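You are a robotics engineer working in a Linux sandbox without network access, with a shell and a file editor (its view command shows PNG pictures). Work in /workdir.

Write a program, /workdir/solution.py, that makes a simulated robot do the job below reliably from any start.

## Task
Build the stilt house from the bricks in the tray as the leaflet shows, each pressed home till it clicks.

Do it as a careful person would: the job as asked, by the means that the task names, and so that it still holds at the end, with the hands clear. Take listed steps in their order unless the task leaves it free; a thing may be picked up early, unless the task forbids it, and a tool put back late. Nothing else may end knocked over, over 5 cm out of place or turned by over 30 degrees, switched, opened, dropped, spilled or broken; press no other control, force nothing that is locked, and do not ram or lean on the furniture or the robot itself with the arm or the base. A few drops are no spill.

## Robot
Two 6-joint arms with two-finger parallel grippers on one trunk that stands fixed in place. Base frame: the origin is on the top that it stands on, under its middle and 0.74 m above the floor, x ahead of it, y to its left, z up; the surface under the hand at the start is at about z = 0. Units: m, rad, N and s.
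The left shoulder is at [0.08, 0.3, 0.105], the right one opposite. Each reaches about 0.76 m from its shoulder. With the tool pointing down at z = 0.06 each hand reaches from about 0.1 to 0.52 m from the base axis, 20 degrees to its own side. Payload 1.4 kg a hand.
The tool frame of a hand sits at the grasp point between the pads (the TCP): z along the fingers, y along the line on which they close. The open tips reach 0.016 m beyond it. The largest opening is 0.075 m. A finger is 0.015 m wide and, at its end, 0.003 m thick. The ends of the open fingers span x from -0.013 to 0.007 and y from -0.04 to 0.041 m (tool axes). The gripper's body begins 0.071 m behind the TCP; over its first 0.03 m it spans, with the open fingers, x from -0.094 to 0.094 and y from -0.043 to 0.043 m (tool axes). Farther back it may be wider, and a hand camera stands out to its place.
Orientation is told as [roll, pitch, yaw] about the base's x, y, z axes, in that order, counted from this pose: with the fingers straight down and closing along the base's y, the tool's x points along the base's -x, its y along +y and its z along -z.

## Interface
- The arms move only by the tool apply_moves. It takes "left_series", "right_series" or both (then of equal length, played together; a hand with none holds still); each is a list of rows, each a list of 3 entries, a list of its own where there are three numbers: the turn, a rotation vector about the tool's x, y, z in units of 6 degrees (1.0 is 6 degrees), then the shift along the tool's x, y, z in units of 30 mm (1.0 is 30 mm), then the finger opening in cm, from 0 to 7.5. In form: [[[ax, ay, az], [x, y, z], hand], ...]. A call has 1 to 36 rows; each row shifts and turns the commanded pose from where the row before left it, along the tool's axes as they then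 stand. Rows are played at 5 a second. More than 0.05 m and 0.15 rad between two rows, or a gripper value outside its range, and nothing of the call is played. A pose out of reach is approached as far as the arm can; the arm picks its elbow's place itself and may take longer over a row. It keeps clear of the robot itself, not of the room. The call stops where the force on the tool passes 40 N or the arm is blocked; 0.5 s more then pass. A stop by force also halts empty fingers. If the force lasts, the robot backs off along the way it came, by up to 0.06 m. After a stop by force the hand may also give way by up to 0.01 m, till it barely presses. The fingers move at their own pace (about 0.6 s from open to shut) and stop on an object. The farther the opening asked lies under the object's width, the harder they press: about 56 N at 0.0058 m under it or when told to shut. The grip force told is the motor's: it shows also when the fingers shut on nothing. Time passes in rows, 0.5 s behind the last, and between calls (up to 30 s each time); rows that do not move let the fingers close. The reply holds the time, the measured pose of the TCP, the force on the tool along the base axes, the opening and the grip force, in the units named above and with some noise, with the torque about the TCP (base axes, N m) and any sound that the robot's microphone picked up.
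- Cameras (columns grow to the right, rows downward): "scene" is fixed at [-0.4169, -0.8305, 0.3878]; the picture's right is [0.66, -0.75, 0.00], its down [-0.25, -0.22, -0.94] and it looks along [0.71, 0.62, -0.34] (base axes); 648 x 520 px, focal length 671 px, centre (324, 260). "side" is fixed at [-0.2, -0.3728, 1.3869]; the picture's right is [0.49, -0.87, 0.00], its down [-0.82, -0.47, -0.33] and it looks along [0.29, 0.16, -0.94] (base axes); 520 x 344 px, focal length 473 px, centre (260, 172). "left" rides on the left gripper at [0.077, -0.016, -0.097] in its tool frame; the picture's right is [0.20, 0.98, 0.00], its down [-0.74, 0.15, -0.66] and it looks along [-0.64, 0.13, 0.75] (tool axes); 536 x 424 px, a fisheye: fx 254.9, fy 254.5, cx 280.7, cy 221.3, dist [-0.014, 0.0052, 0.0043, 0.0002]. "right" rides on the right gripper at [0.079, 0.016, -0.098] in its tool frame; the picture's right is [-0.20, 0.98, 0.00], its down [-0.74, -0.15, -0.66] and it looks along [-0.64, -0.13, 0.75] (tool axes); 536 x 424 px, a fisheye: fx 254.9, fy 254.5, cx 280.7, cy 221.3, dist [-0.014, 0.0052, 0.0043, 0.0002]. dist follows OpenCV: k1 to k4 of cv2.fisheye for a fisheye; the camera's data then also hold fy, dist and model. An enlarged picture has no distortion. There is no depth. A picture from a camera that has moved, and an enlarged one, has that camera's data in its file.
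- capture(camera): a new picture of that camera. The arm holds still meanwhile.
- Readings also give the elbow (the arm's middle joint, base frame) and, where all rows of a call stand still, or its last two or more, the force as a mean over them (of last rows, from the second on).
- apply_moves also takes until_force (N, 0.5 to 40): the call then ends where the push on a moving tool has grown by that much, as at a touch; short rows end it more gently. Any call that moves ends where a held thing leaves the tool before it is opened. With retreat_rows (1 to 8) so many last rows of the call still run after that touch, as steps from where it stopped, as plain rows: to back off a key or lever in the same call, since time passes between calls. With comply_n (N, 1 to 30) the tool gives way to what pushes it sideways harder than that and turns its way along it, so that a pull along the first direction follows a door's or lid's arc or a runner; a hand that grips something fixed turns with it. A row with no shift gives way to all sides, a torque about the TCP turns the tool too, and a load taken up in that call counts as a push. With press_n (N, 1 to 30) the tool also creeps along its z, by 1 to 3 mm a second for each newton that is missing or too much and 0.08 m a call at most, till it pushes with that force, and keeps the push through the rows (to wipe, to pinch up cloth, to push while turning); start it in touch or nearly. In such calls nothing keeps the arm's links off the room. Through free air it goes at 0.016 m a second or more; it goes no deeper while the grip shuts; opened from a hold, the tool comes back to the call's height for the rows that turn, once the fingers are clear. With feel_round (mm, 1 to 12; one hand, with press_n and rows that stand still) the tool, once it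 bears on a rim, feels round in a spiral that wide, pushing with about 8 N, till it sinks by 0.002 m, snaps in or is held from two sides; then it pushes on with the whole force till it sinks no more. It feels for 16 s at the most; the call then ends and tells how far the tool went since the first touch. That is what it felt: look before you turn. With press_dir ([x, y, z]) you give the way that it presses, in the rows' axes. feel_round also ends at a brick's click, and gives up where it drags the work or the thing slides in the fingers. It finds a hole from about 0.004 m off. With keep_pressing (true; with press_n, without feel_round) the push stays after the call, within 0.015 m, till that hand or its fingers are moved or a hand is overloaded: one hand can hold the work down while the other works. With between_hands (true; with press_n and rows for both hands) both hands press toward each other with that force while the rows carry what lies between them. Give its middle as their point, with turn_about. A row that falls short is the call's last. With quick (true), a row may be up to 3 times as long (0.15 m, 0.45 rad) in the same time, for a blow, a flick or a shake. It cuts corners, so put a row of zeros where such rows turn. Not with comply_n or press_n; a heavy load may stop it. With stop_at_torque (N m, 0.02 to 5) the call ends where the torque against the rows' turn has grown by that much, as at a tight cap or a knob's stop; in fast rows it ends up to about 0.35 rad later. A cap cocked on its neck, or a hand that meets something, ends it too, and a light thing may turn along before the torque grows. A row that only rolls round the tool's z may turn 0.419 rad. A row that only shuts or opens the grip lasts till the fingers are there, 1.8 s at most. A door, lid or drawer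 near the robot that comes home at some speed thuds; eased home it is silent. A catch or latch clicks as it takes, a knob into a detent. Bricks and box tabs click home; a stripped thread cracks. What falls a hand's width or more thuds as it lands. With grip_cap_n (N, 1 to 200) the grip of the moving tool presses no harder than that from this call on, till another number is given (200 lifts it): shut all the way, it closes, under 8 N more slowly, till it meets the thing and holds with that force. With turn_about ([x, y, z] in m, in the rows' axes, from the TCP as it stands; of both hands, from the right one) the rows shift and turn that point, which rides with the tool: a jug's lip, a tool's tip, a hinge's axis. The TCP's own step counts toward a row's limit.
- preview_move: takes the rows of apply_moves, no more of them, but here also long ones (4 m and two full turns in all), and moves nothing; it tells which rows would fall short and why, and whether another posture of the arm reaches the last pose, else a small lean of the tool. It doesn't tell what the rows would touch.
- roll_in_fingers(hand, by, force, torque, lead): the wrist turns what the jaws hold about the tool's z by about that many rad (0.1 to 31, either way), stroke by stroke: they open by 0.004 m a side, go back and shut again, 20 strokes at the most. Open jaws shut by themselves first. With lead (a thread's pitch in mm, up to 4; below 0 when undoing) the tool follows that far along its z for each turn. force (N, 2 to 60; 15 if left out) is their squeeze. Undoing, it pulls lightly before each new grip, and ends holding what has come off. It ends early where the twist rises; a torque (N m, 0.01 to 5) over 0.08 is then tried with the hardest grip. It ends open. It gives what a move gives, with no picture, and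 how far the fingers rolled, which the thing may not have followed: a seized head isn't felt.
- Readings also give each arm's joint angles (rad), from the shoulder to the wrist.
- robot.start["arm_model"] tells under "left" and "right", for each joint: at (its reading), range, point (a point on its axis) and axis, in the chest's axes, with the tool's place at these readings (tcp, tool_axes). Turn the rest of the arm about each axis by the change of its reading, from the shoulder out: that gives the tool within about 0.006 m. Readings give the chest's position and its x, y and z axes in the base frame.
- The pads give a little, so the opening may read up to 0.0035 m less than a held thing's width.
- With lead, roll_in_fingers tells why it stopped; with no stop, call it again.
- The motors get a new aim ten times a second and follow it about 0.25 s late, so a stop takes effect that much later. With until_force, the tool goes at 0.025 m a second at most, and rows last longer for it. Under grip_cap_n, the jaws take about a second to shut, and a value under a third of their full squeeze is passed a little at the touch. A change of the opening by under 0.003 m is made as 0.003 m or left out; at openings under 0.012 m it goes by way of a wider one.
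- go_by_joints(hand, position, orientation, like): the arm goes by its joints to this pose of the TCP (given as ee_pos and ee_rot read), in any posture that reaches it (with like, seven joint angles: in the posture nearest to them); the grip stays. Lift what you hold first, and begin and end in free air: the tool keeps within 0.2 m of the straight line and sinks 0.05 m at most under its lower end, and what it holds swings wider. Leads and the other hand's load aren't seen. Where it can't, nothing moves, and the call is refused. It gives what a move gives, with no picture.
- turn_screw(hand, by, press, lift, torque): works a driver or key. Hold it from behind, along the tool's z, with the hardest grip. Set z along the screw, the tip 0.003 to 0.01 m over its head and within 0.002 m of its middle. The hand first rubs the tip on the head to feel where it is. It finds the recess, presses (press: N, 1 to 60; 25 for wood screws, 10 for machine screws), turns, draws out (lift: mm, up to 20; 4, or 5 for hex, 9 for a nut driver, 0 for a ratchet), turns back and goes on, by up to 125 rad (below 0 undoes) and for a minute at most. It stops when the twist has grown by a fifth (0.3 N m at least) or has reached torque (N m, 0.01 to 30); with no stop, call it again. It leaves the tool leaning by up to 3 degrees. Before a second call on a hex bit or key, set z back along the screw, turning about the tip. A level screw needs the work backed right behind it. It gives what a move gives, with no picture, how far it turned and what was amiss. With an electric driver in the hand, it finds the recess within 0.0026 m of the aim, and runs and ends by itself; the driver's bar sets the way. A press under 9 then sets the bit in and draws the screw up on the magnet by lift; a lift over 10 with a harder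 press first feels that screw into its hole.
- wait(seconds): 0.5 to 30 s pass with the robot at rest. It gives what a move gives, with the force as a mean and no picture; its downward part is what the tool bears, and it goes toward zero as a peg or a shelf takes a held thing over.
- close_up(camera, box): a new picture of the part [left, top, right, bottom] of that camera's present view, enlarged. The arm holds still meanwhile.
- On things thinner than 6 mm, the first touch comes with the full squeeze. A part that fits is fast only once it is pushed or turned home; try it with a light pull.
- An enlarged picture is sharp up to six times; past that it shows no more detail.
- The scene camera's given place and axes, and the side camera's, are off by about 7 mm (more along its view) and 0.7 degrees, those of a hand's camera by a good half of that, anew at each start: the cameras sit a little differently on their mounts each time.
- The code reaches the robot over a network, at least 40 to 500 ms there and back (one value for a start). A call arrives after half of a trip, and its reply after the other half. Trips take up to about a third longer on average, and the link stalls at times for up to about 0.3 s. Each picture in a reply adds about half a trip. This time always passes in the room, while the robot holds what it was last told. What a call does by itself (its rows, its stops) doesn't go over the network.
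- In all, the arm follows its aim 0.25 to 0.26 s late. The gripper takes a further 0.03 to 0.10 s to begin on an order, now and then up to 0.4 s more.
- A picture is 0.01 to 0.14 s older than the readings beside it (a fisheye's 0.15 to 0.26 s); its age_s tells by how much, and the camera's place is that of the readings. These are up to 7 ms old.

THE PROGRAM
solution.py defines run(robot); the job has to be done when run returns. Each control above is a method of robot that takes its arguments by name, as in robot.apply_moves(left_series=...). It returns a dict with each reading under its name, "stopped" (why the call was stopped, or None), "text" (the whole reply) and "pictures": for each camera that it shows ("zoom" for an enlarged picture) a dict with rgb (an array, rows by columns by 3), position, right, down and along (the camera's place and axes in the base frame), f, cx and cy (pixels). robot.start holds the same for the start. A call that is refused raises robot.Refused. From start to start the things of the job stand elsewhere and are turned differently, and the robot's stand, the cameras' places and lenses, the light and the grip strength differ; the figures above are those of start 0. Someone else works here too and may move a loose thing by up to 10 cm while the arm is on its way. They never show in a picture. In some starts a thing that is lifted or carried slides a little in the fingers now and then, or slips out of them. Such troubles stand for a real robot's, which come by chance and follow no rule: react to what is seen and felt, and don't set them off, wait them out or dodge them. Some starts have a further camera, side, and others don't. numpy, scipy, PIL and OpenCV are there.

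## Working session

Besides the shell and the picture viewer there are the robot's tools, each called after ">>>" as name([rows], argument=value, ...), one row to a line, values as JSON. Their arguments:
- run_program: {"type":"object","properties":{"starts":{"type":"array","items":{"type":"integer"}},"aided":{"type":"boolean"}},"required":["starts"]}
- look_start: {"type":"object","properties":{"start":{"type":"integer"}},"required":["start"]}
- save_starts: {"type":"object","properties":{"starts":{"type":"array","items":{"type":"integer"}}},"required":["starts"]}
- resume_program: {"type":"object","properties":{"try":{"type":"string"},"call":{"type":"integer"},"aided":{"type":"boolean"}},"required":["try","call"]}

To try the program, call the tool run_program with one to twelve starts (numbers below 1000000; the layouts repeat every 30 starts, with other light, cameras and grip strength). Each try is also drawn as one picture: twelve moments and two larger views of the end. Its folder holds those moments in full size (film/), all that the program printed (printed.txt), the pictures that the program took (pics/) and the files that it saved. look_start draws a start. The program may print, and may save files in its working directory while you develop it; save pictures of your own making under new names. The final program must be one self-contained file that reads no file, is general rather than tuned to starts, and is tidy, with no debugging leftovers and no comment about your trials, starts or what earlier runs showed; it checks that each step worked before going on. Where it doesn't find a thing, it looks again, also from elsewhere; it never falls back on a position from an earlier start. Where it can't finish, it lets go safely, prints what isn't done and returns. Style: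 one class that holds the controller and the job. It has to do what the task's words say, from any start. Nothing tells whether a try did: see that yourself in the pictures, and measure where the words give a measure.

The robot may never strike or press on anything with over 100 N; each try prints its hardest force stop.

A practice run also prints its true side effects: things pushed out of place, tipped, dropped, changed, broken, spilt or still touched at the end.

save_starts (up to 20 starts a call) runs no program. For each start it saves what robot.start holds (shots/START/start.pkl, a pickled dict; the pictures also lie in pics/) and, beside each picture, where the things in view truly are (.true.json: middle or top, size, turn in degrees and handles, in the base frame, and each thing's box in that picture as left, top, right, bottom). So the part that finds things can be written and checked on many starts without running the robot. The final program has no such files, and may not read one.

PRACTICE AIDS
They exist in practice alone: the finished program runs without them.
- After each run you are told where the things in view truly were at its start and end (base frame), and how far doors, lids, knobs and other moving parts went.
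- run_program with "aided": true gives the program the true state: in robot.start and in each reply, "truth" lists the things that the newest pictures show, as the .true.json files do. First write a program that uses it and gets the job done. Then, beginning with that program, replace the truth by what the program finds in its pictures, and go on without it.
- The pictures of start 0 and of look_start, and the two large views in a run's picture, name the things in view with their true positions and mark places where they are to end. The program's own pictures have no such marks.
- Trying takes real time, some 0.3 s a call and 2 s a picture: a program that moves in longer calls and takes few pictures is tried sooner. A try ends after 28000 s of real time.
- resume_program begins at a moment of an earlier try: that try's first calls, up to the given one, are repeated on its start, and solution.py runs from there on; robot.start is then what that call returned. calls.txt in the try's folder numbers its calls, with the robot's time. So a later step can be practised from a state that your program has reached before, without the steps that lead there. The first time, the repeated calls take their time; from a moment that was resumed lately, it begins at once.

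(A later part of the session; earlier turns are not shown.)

View /tmp/s306.png

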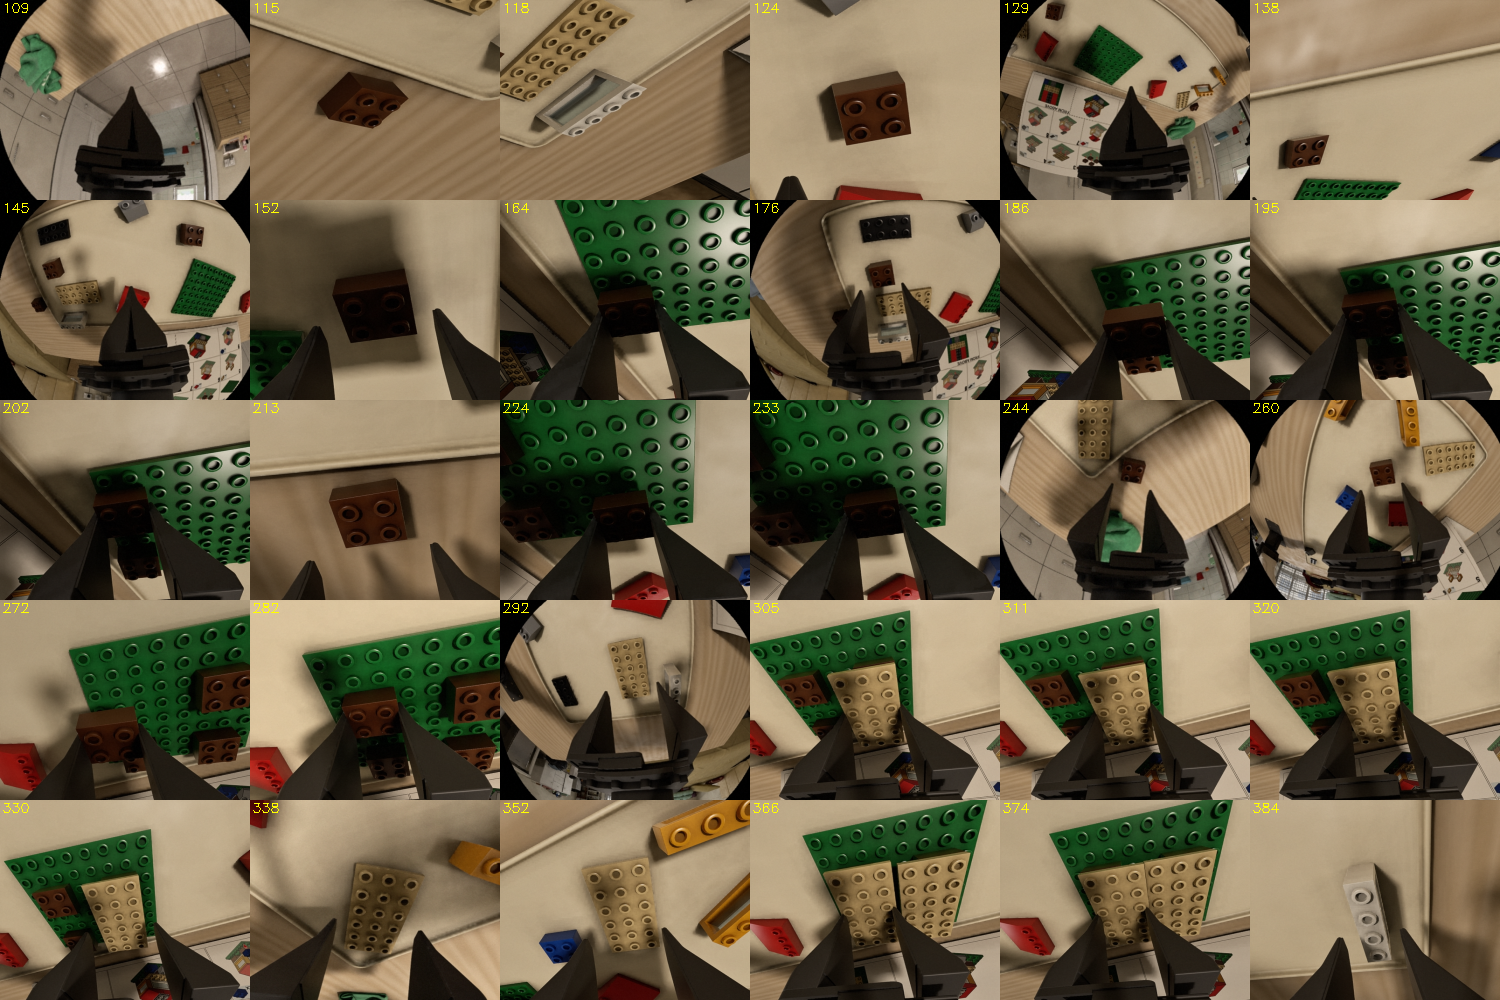

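View /tmp/s305.png

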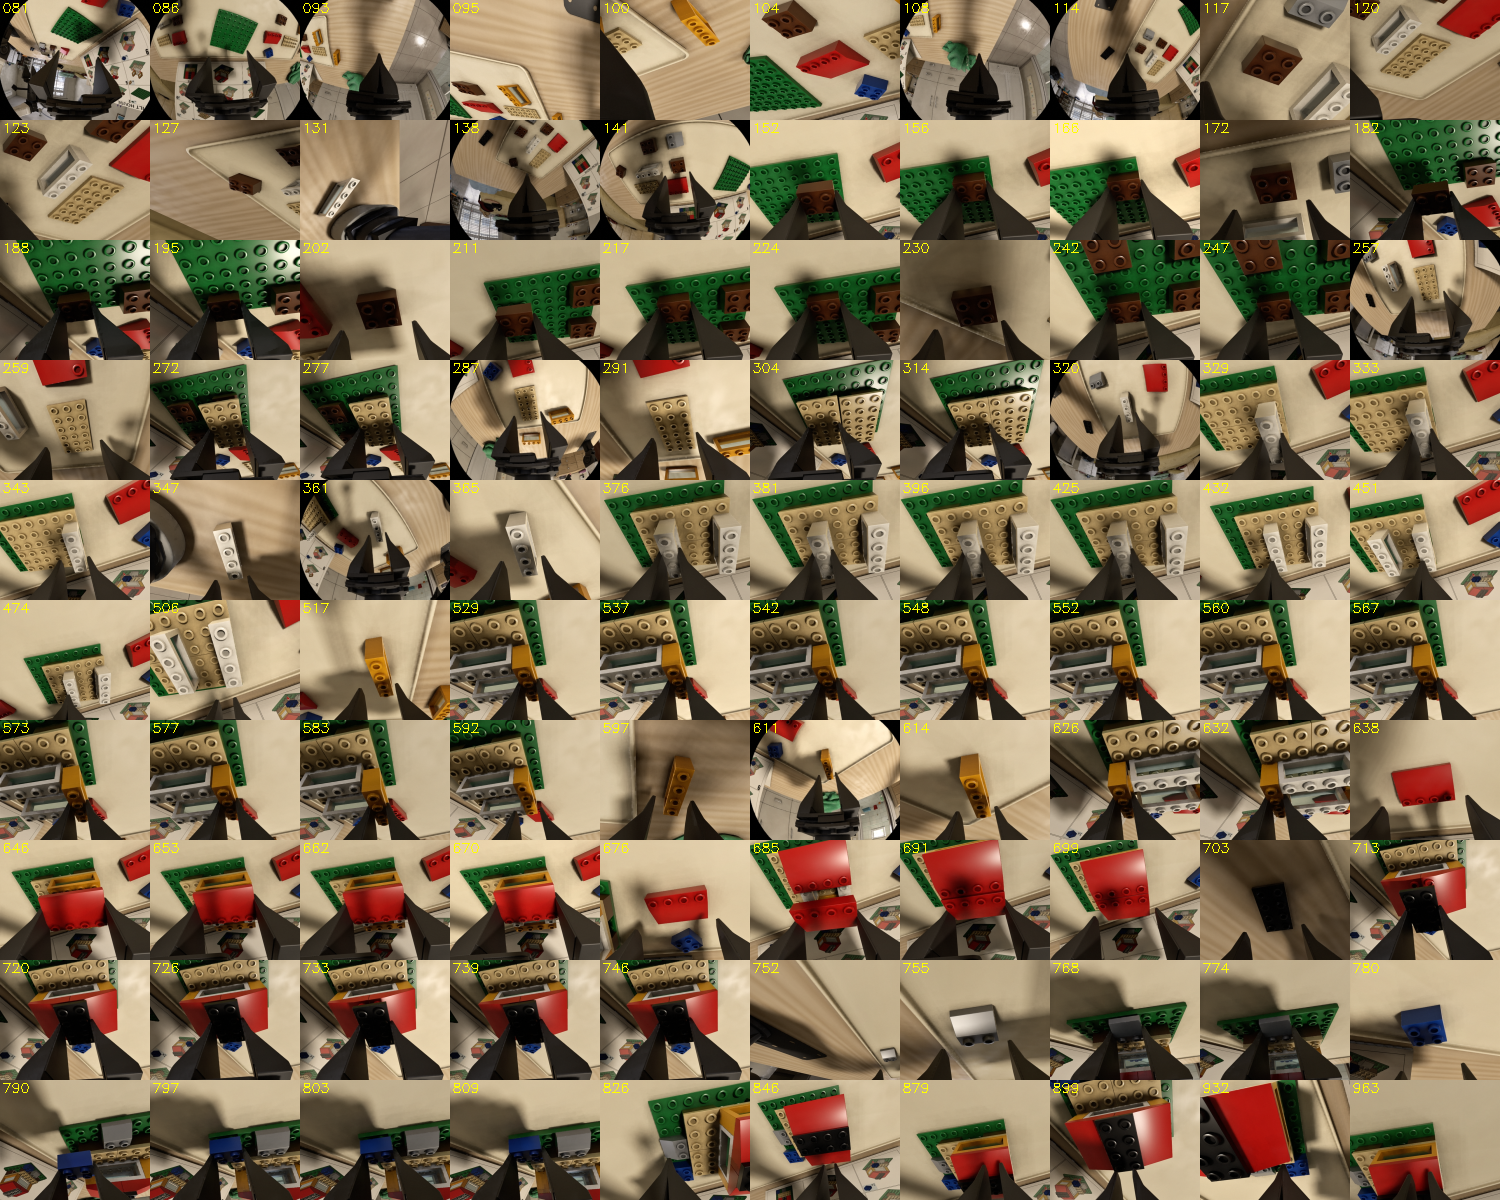

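```bash
cd /workdir && python3 - <<'E'
import glob,cv2,numpy as np,os
def sheet(s,out,n=60,lo=0,hi=1,w=150,cols=10):
    fs=sorted([f for f in glob.glob(f'runs/046_start{s}/pics/*') if f.endswith(('png','jpg'))],key=lambda f:int(os.path.basename(f).split('_')[0]))
    fs=fs[int(lo*len(fs)):int(hi*len(fs))]
    idx=np.linspace(0,len(fs)-1,n).astype(int)
    ims=[]
    for i in idx:
        im=cv2.resize(cv2.imread(fs[i]),(w,w*4//5),interpolation=cv2.INTER_AREA)
        cv2.putText(im,os.path.basename(fs[i]).split('_')[0],(2,12),0,0.45,(0,255,255),1)
        ims.append(im)
    cv2.imwrite(out,np.vstack([np.hstack(ims[r:r+cols]) for r in range(0,n,cols)]))
sheet(302,'/tmp/s302.png',n=100,lo=0.2)
E
grep -n "click" solution.py | sed -n 1,16p; grep -n "as trouble" solution.py
```

```text
5:on its studs till it sinks over them, pressed till it clicks, and inspected. A part that lies badly, or in
918:        self.robot, self.clicks, self.clicks_before, self.random = robot, 0, 0, np.random.default_rng(0)
943:        self.clicks += reply.get("heard", "").count("click") - reply.get("heard", "").count("pop")
947:        self.clicks_before = self.clicks
949:    def clicked(self):
950:        """Whether more has clicked home than popped loose since the robot began to listen."""
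951:        return self.clicks > self.clicks_before
1821:        A click that came while it is still above its studs was another part's.
1849:        """Push through a middle with growing force till a part on so many studs clicks.
1856:            if self.push(arm, T, point, force) > HARDEST or self.clicked() or gap(T, self.tool(arm))[5] > 0.013:
1864:                    if not self.clicked():
1867:                if self.clicked():
1882:        if self.clicked():
1885:        home = self.clicked() or levels[-1] < -0.002 and self.measure(arm, place, anew=True)[5] < 0.003
1912:        """How many built parts the clicks and pops leave unaccounted for."""
1913:        return len(self.built) - 1 - self.clicks
2101:            except (RuntimeError, self.robot.Refused) as trouble:
2115:        except (RuntimeError, self.robot.Refused) as trouble:
```

View /tmp/s304.png

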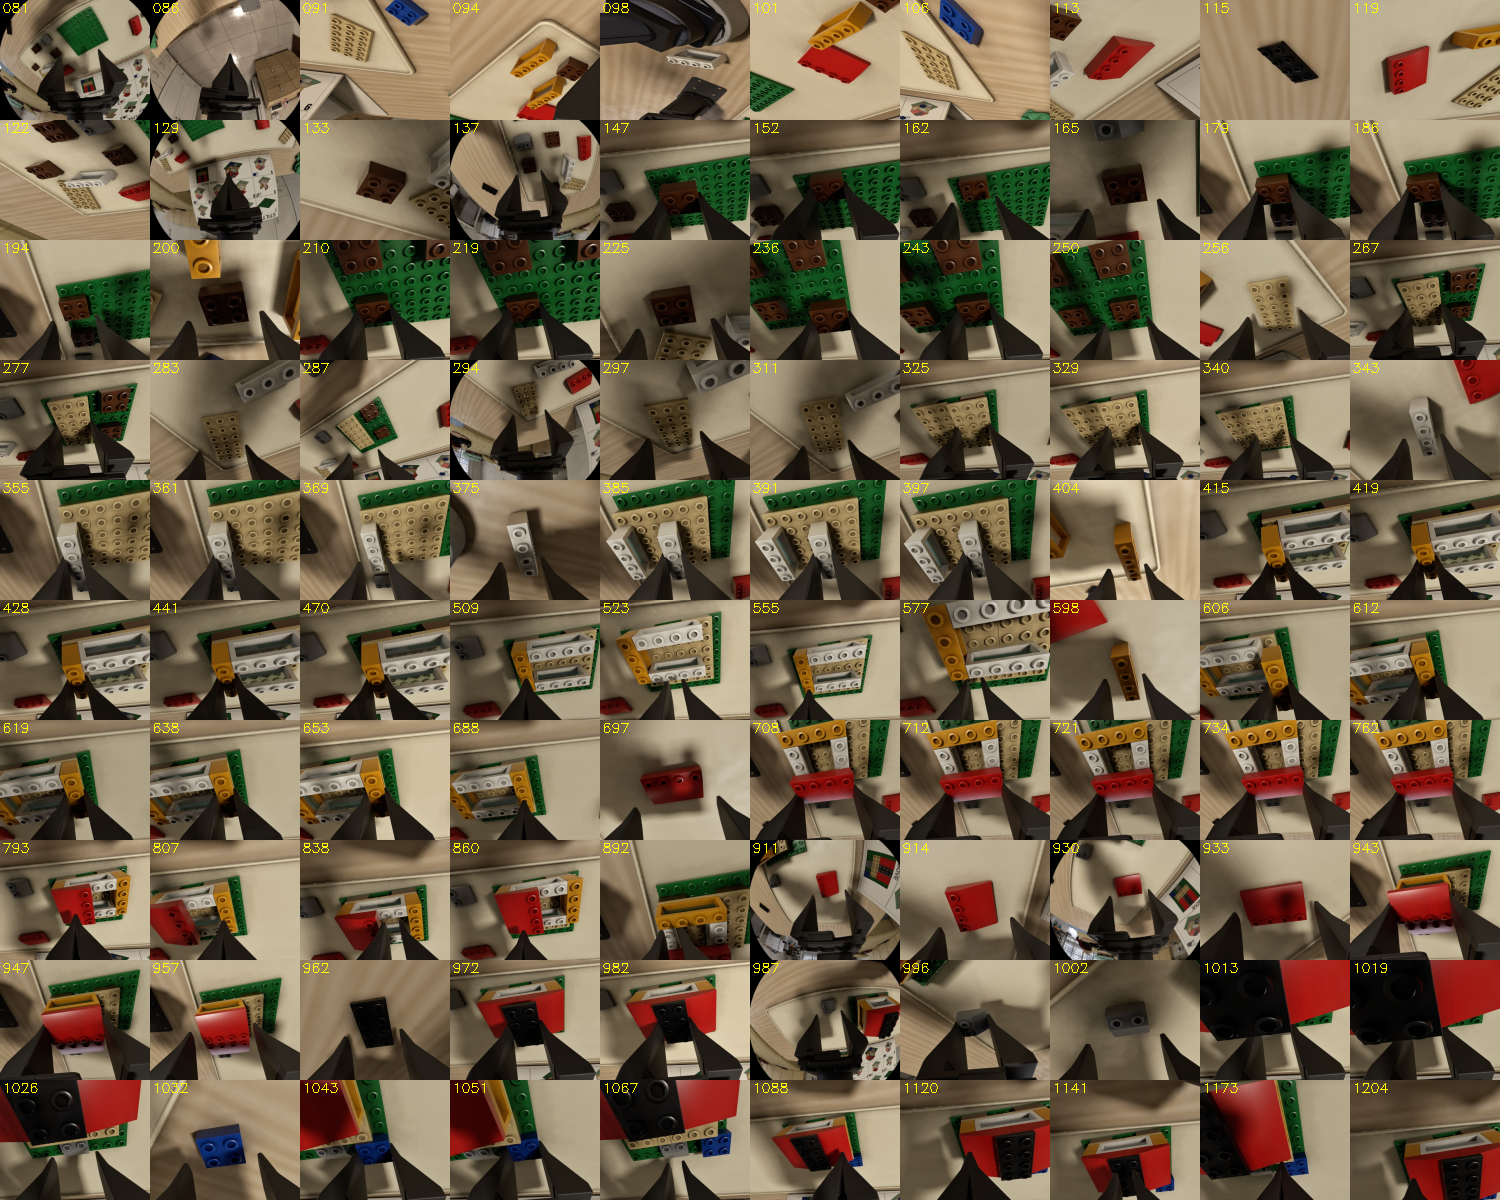

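View /tmp/s301.png

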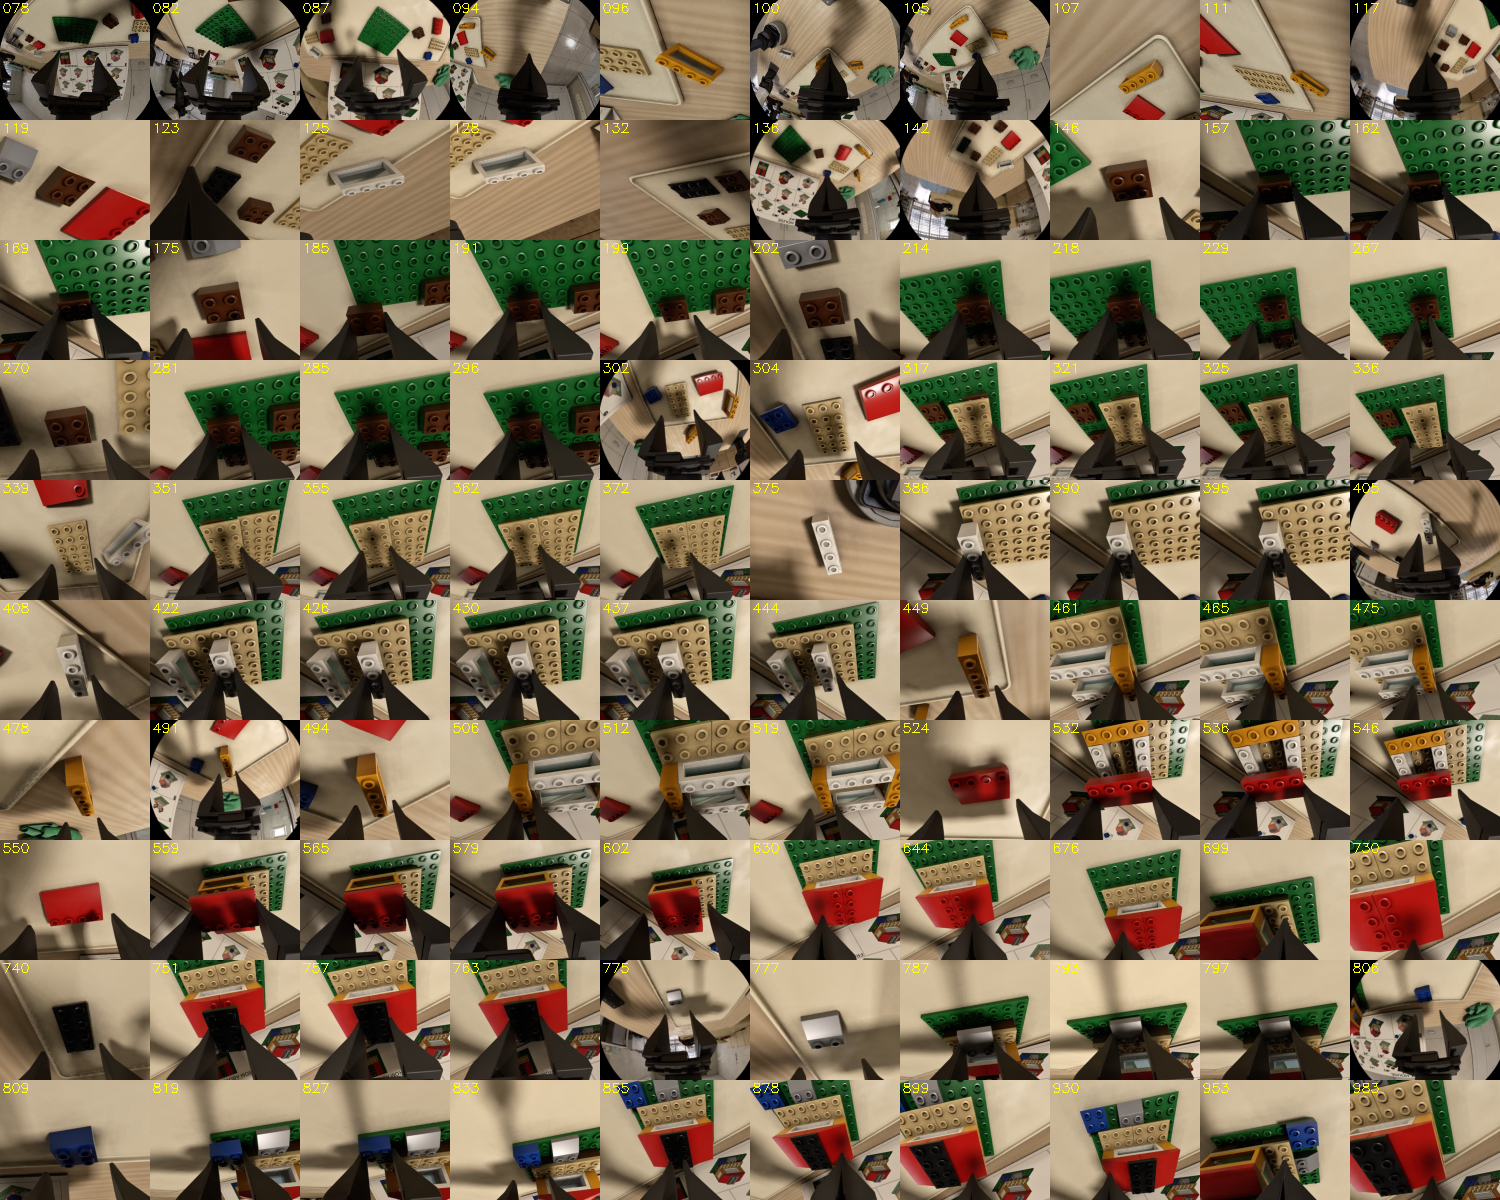

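View /tmp/s302.png

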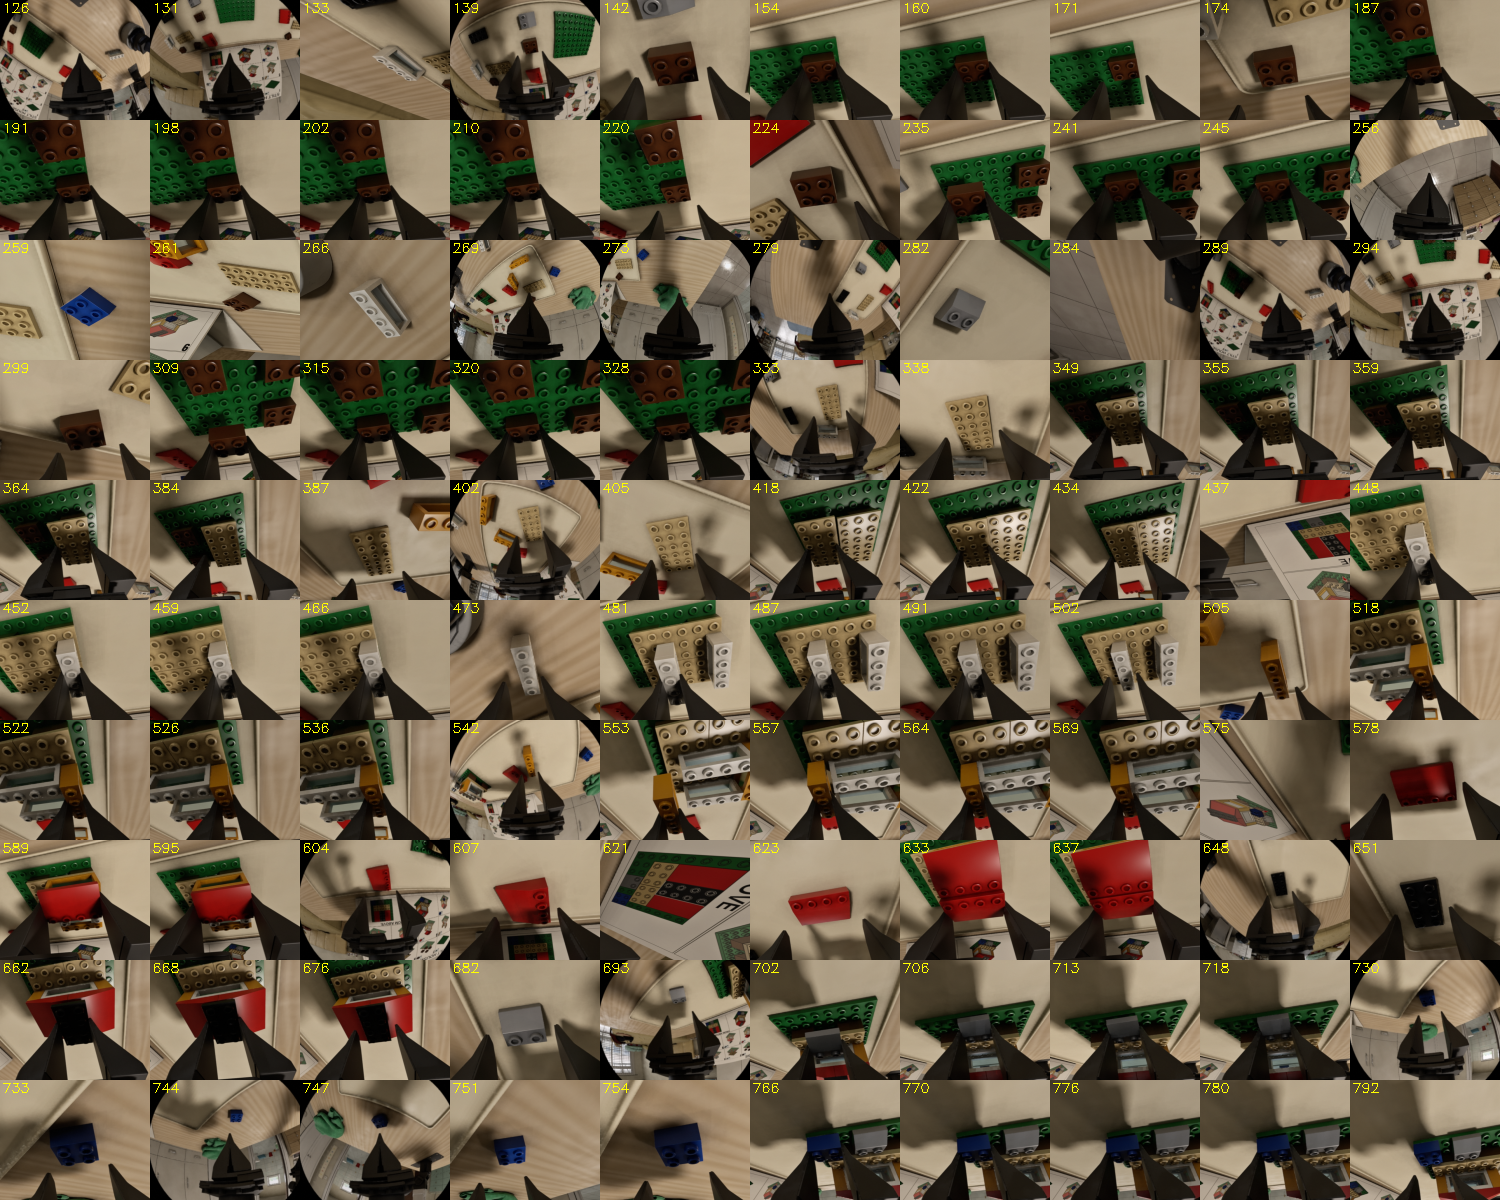

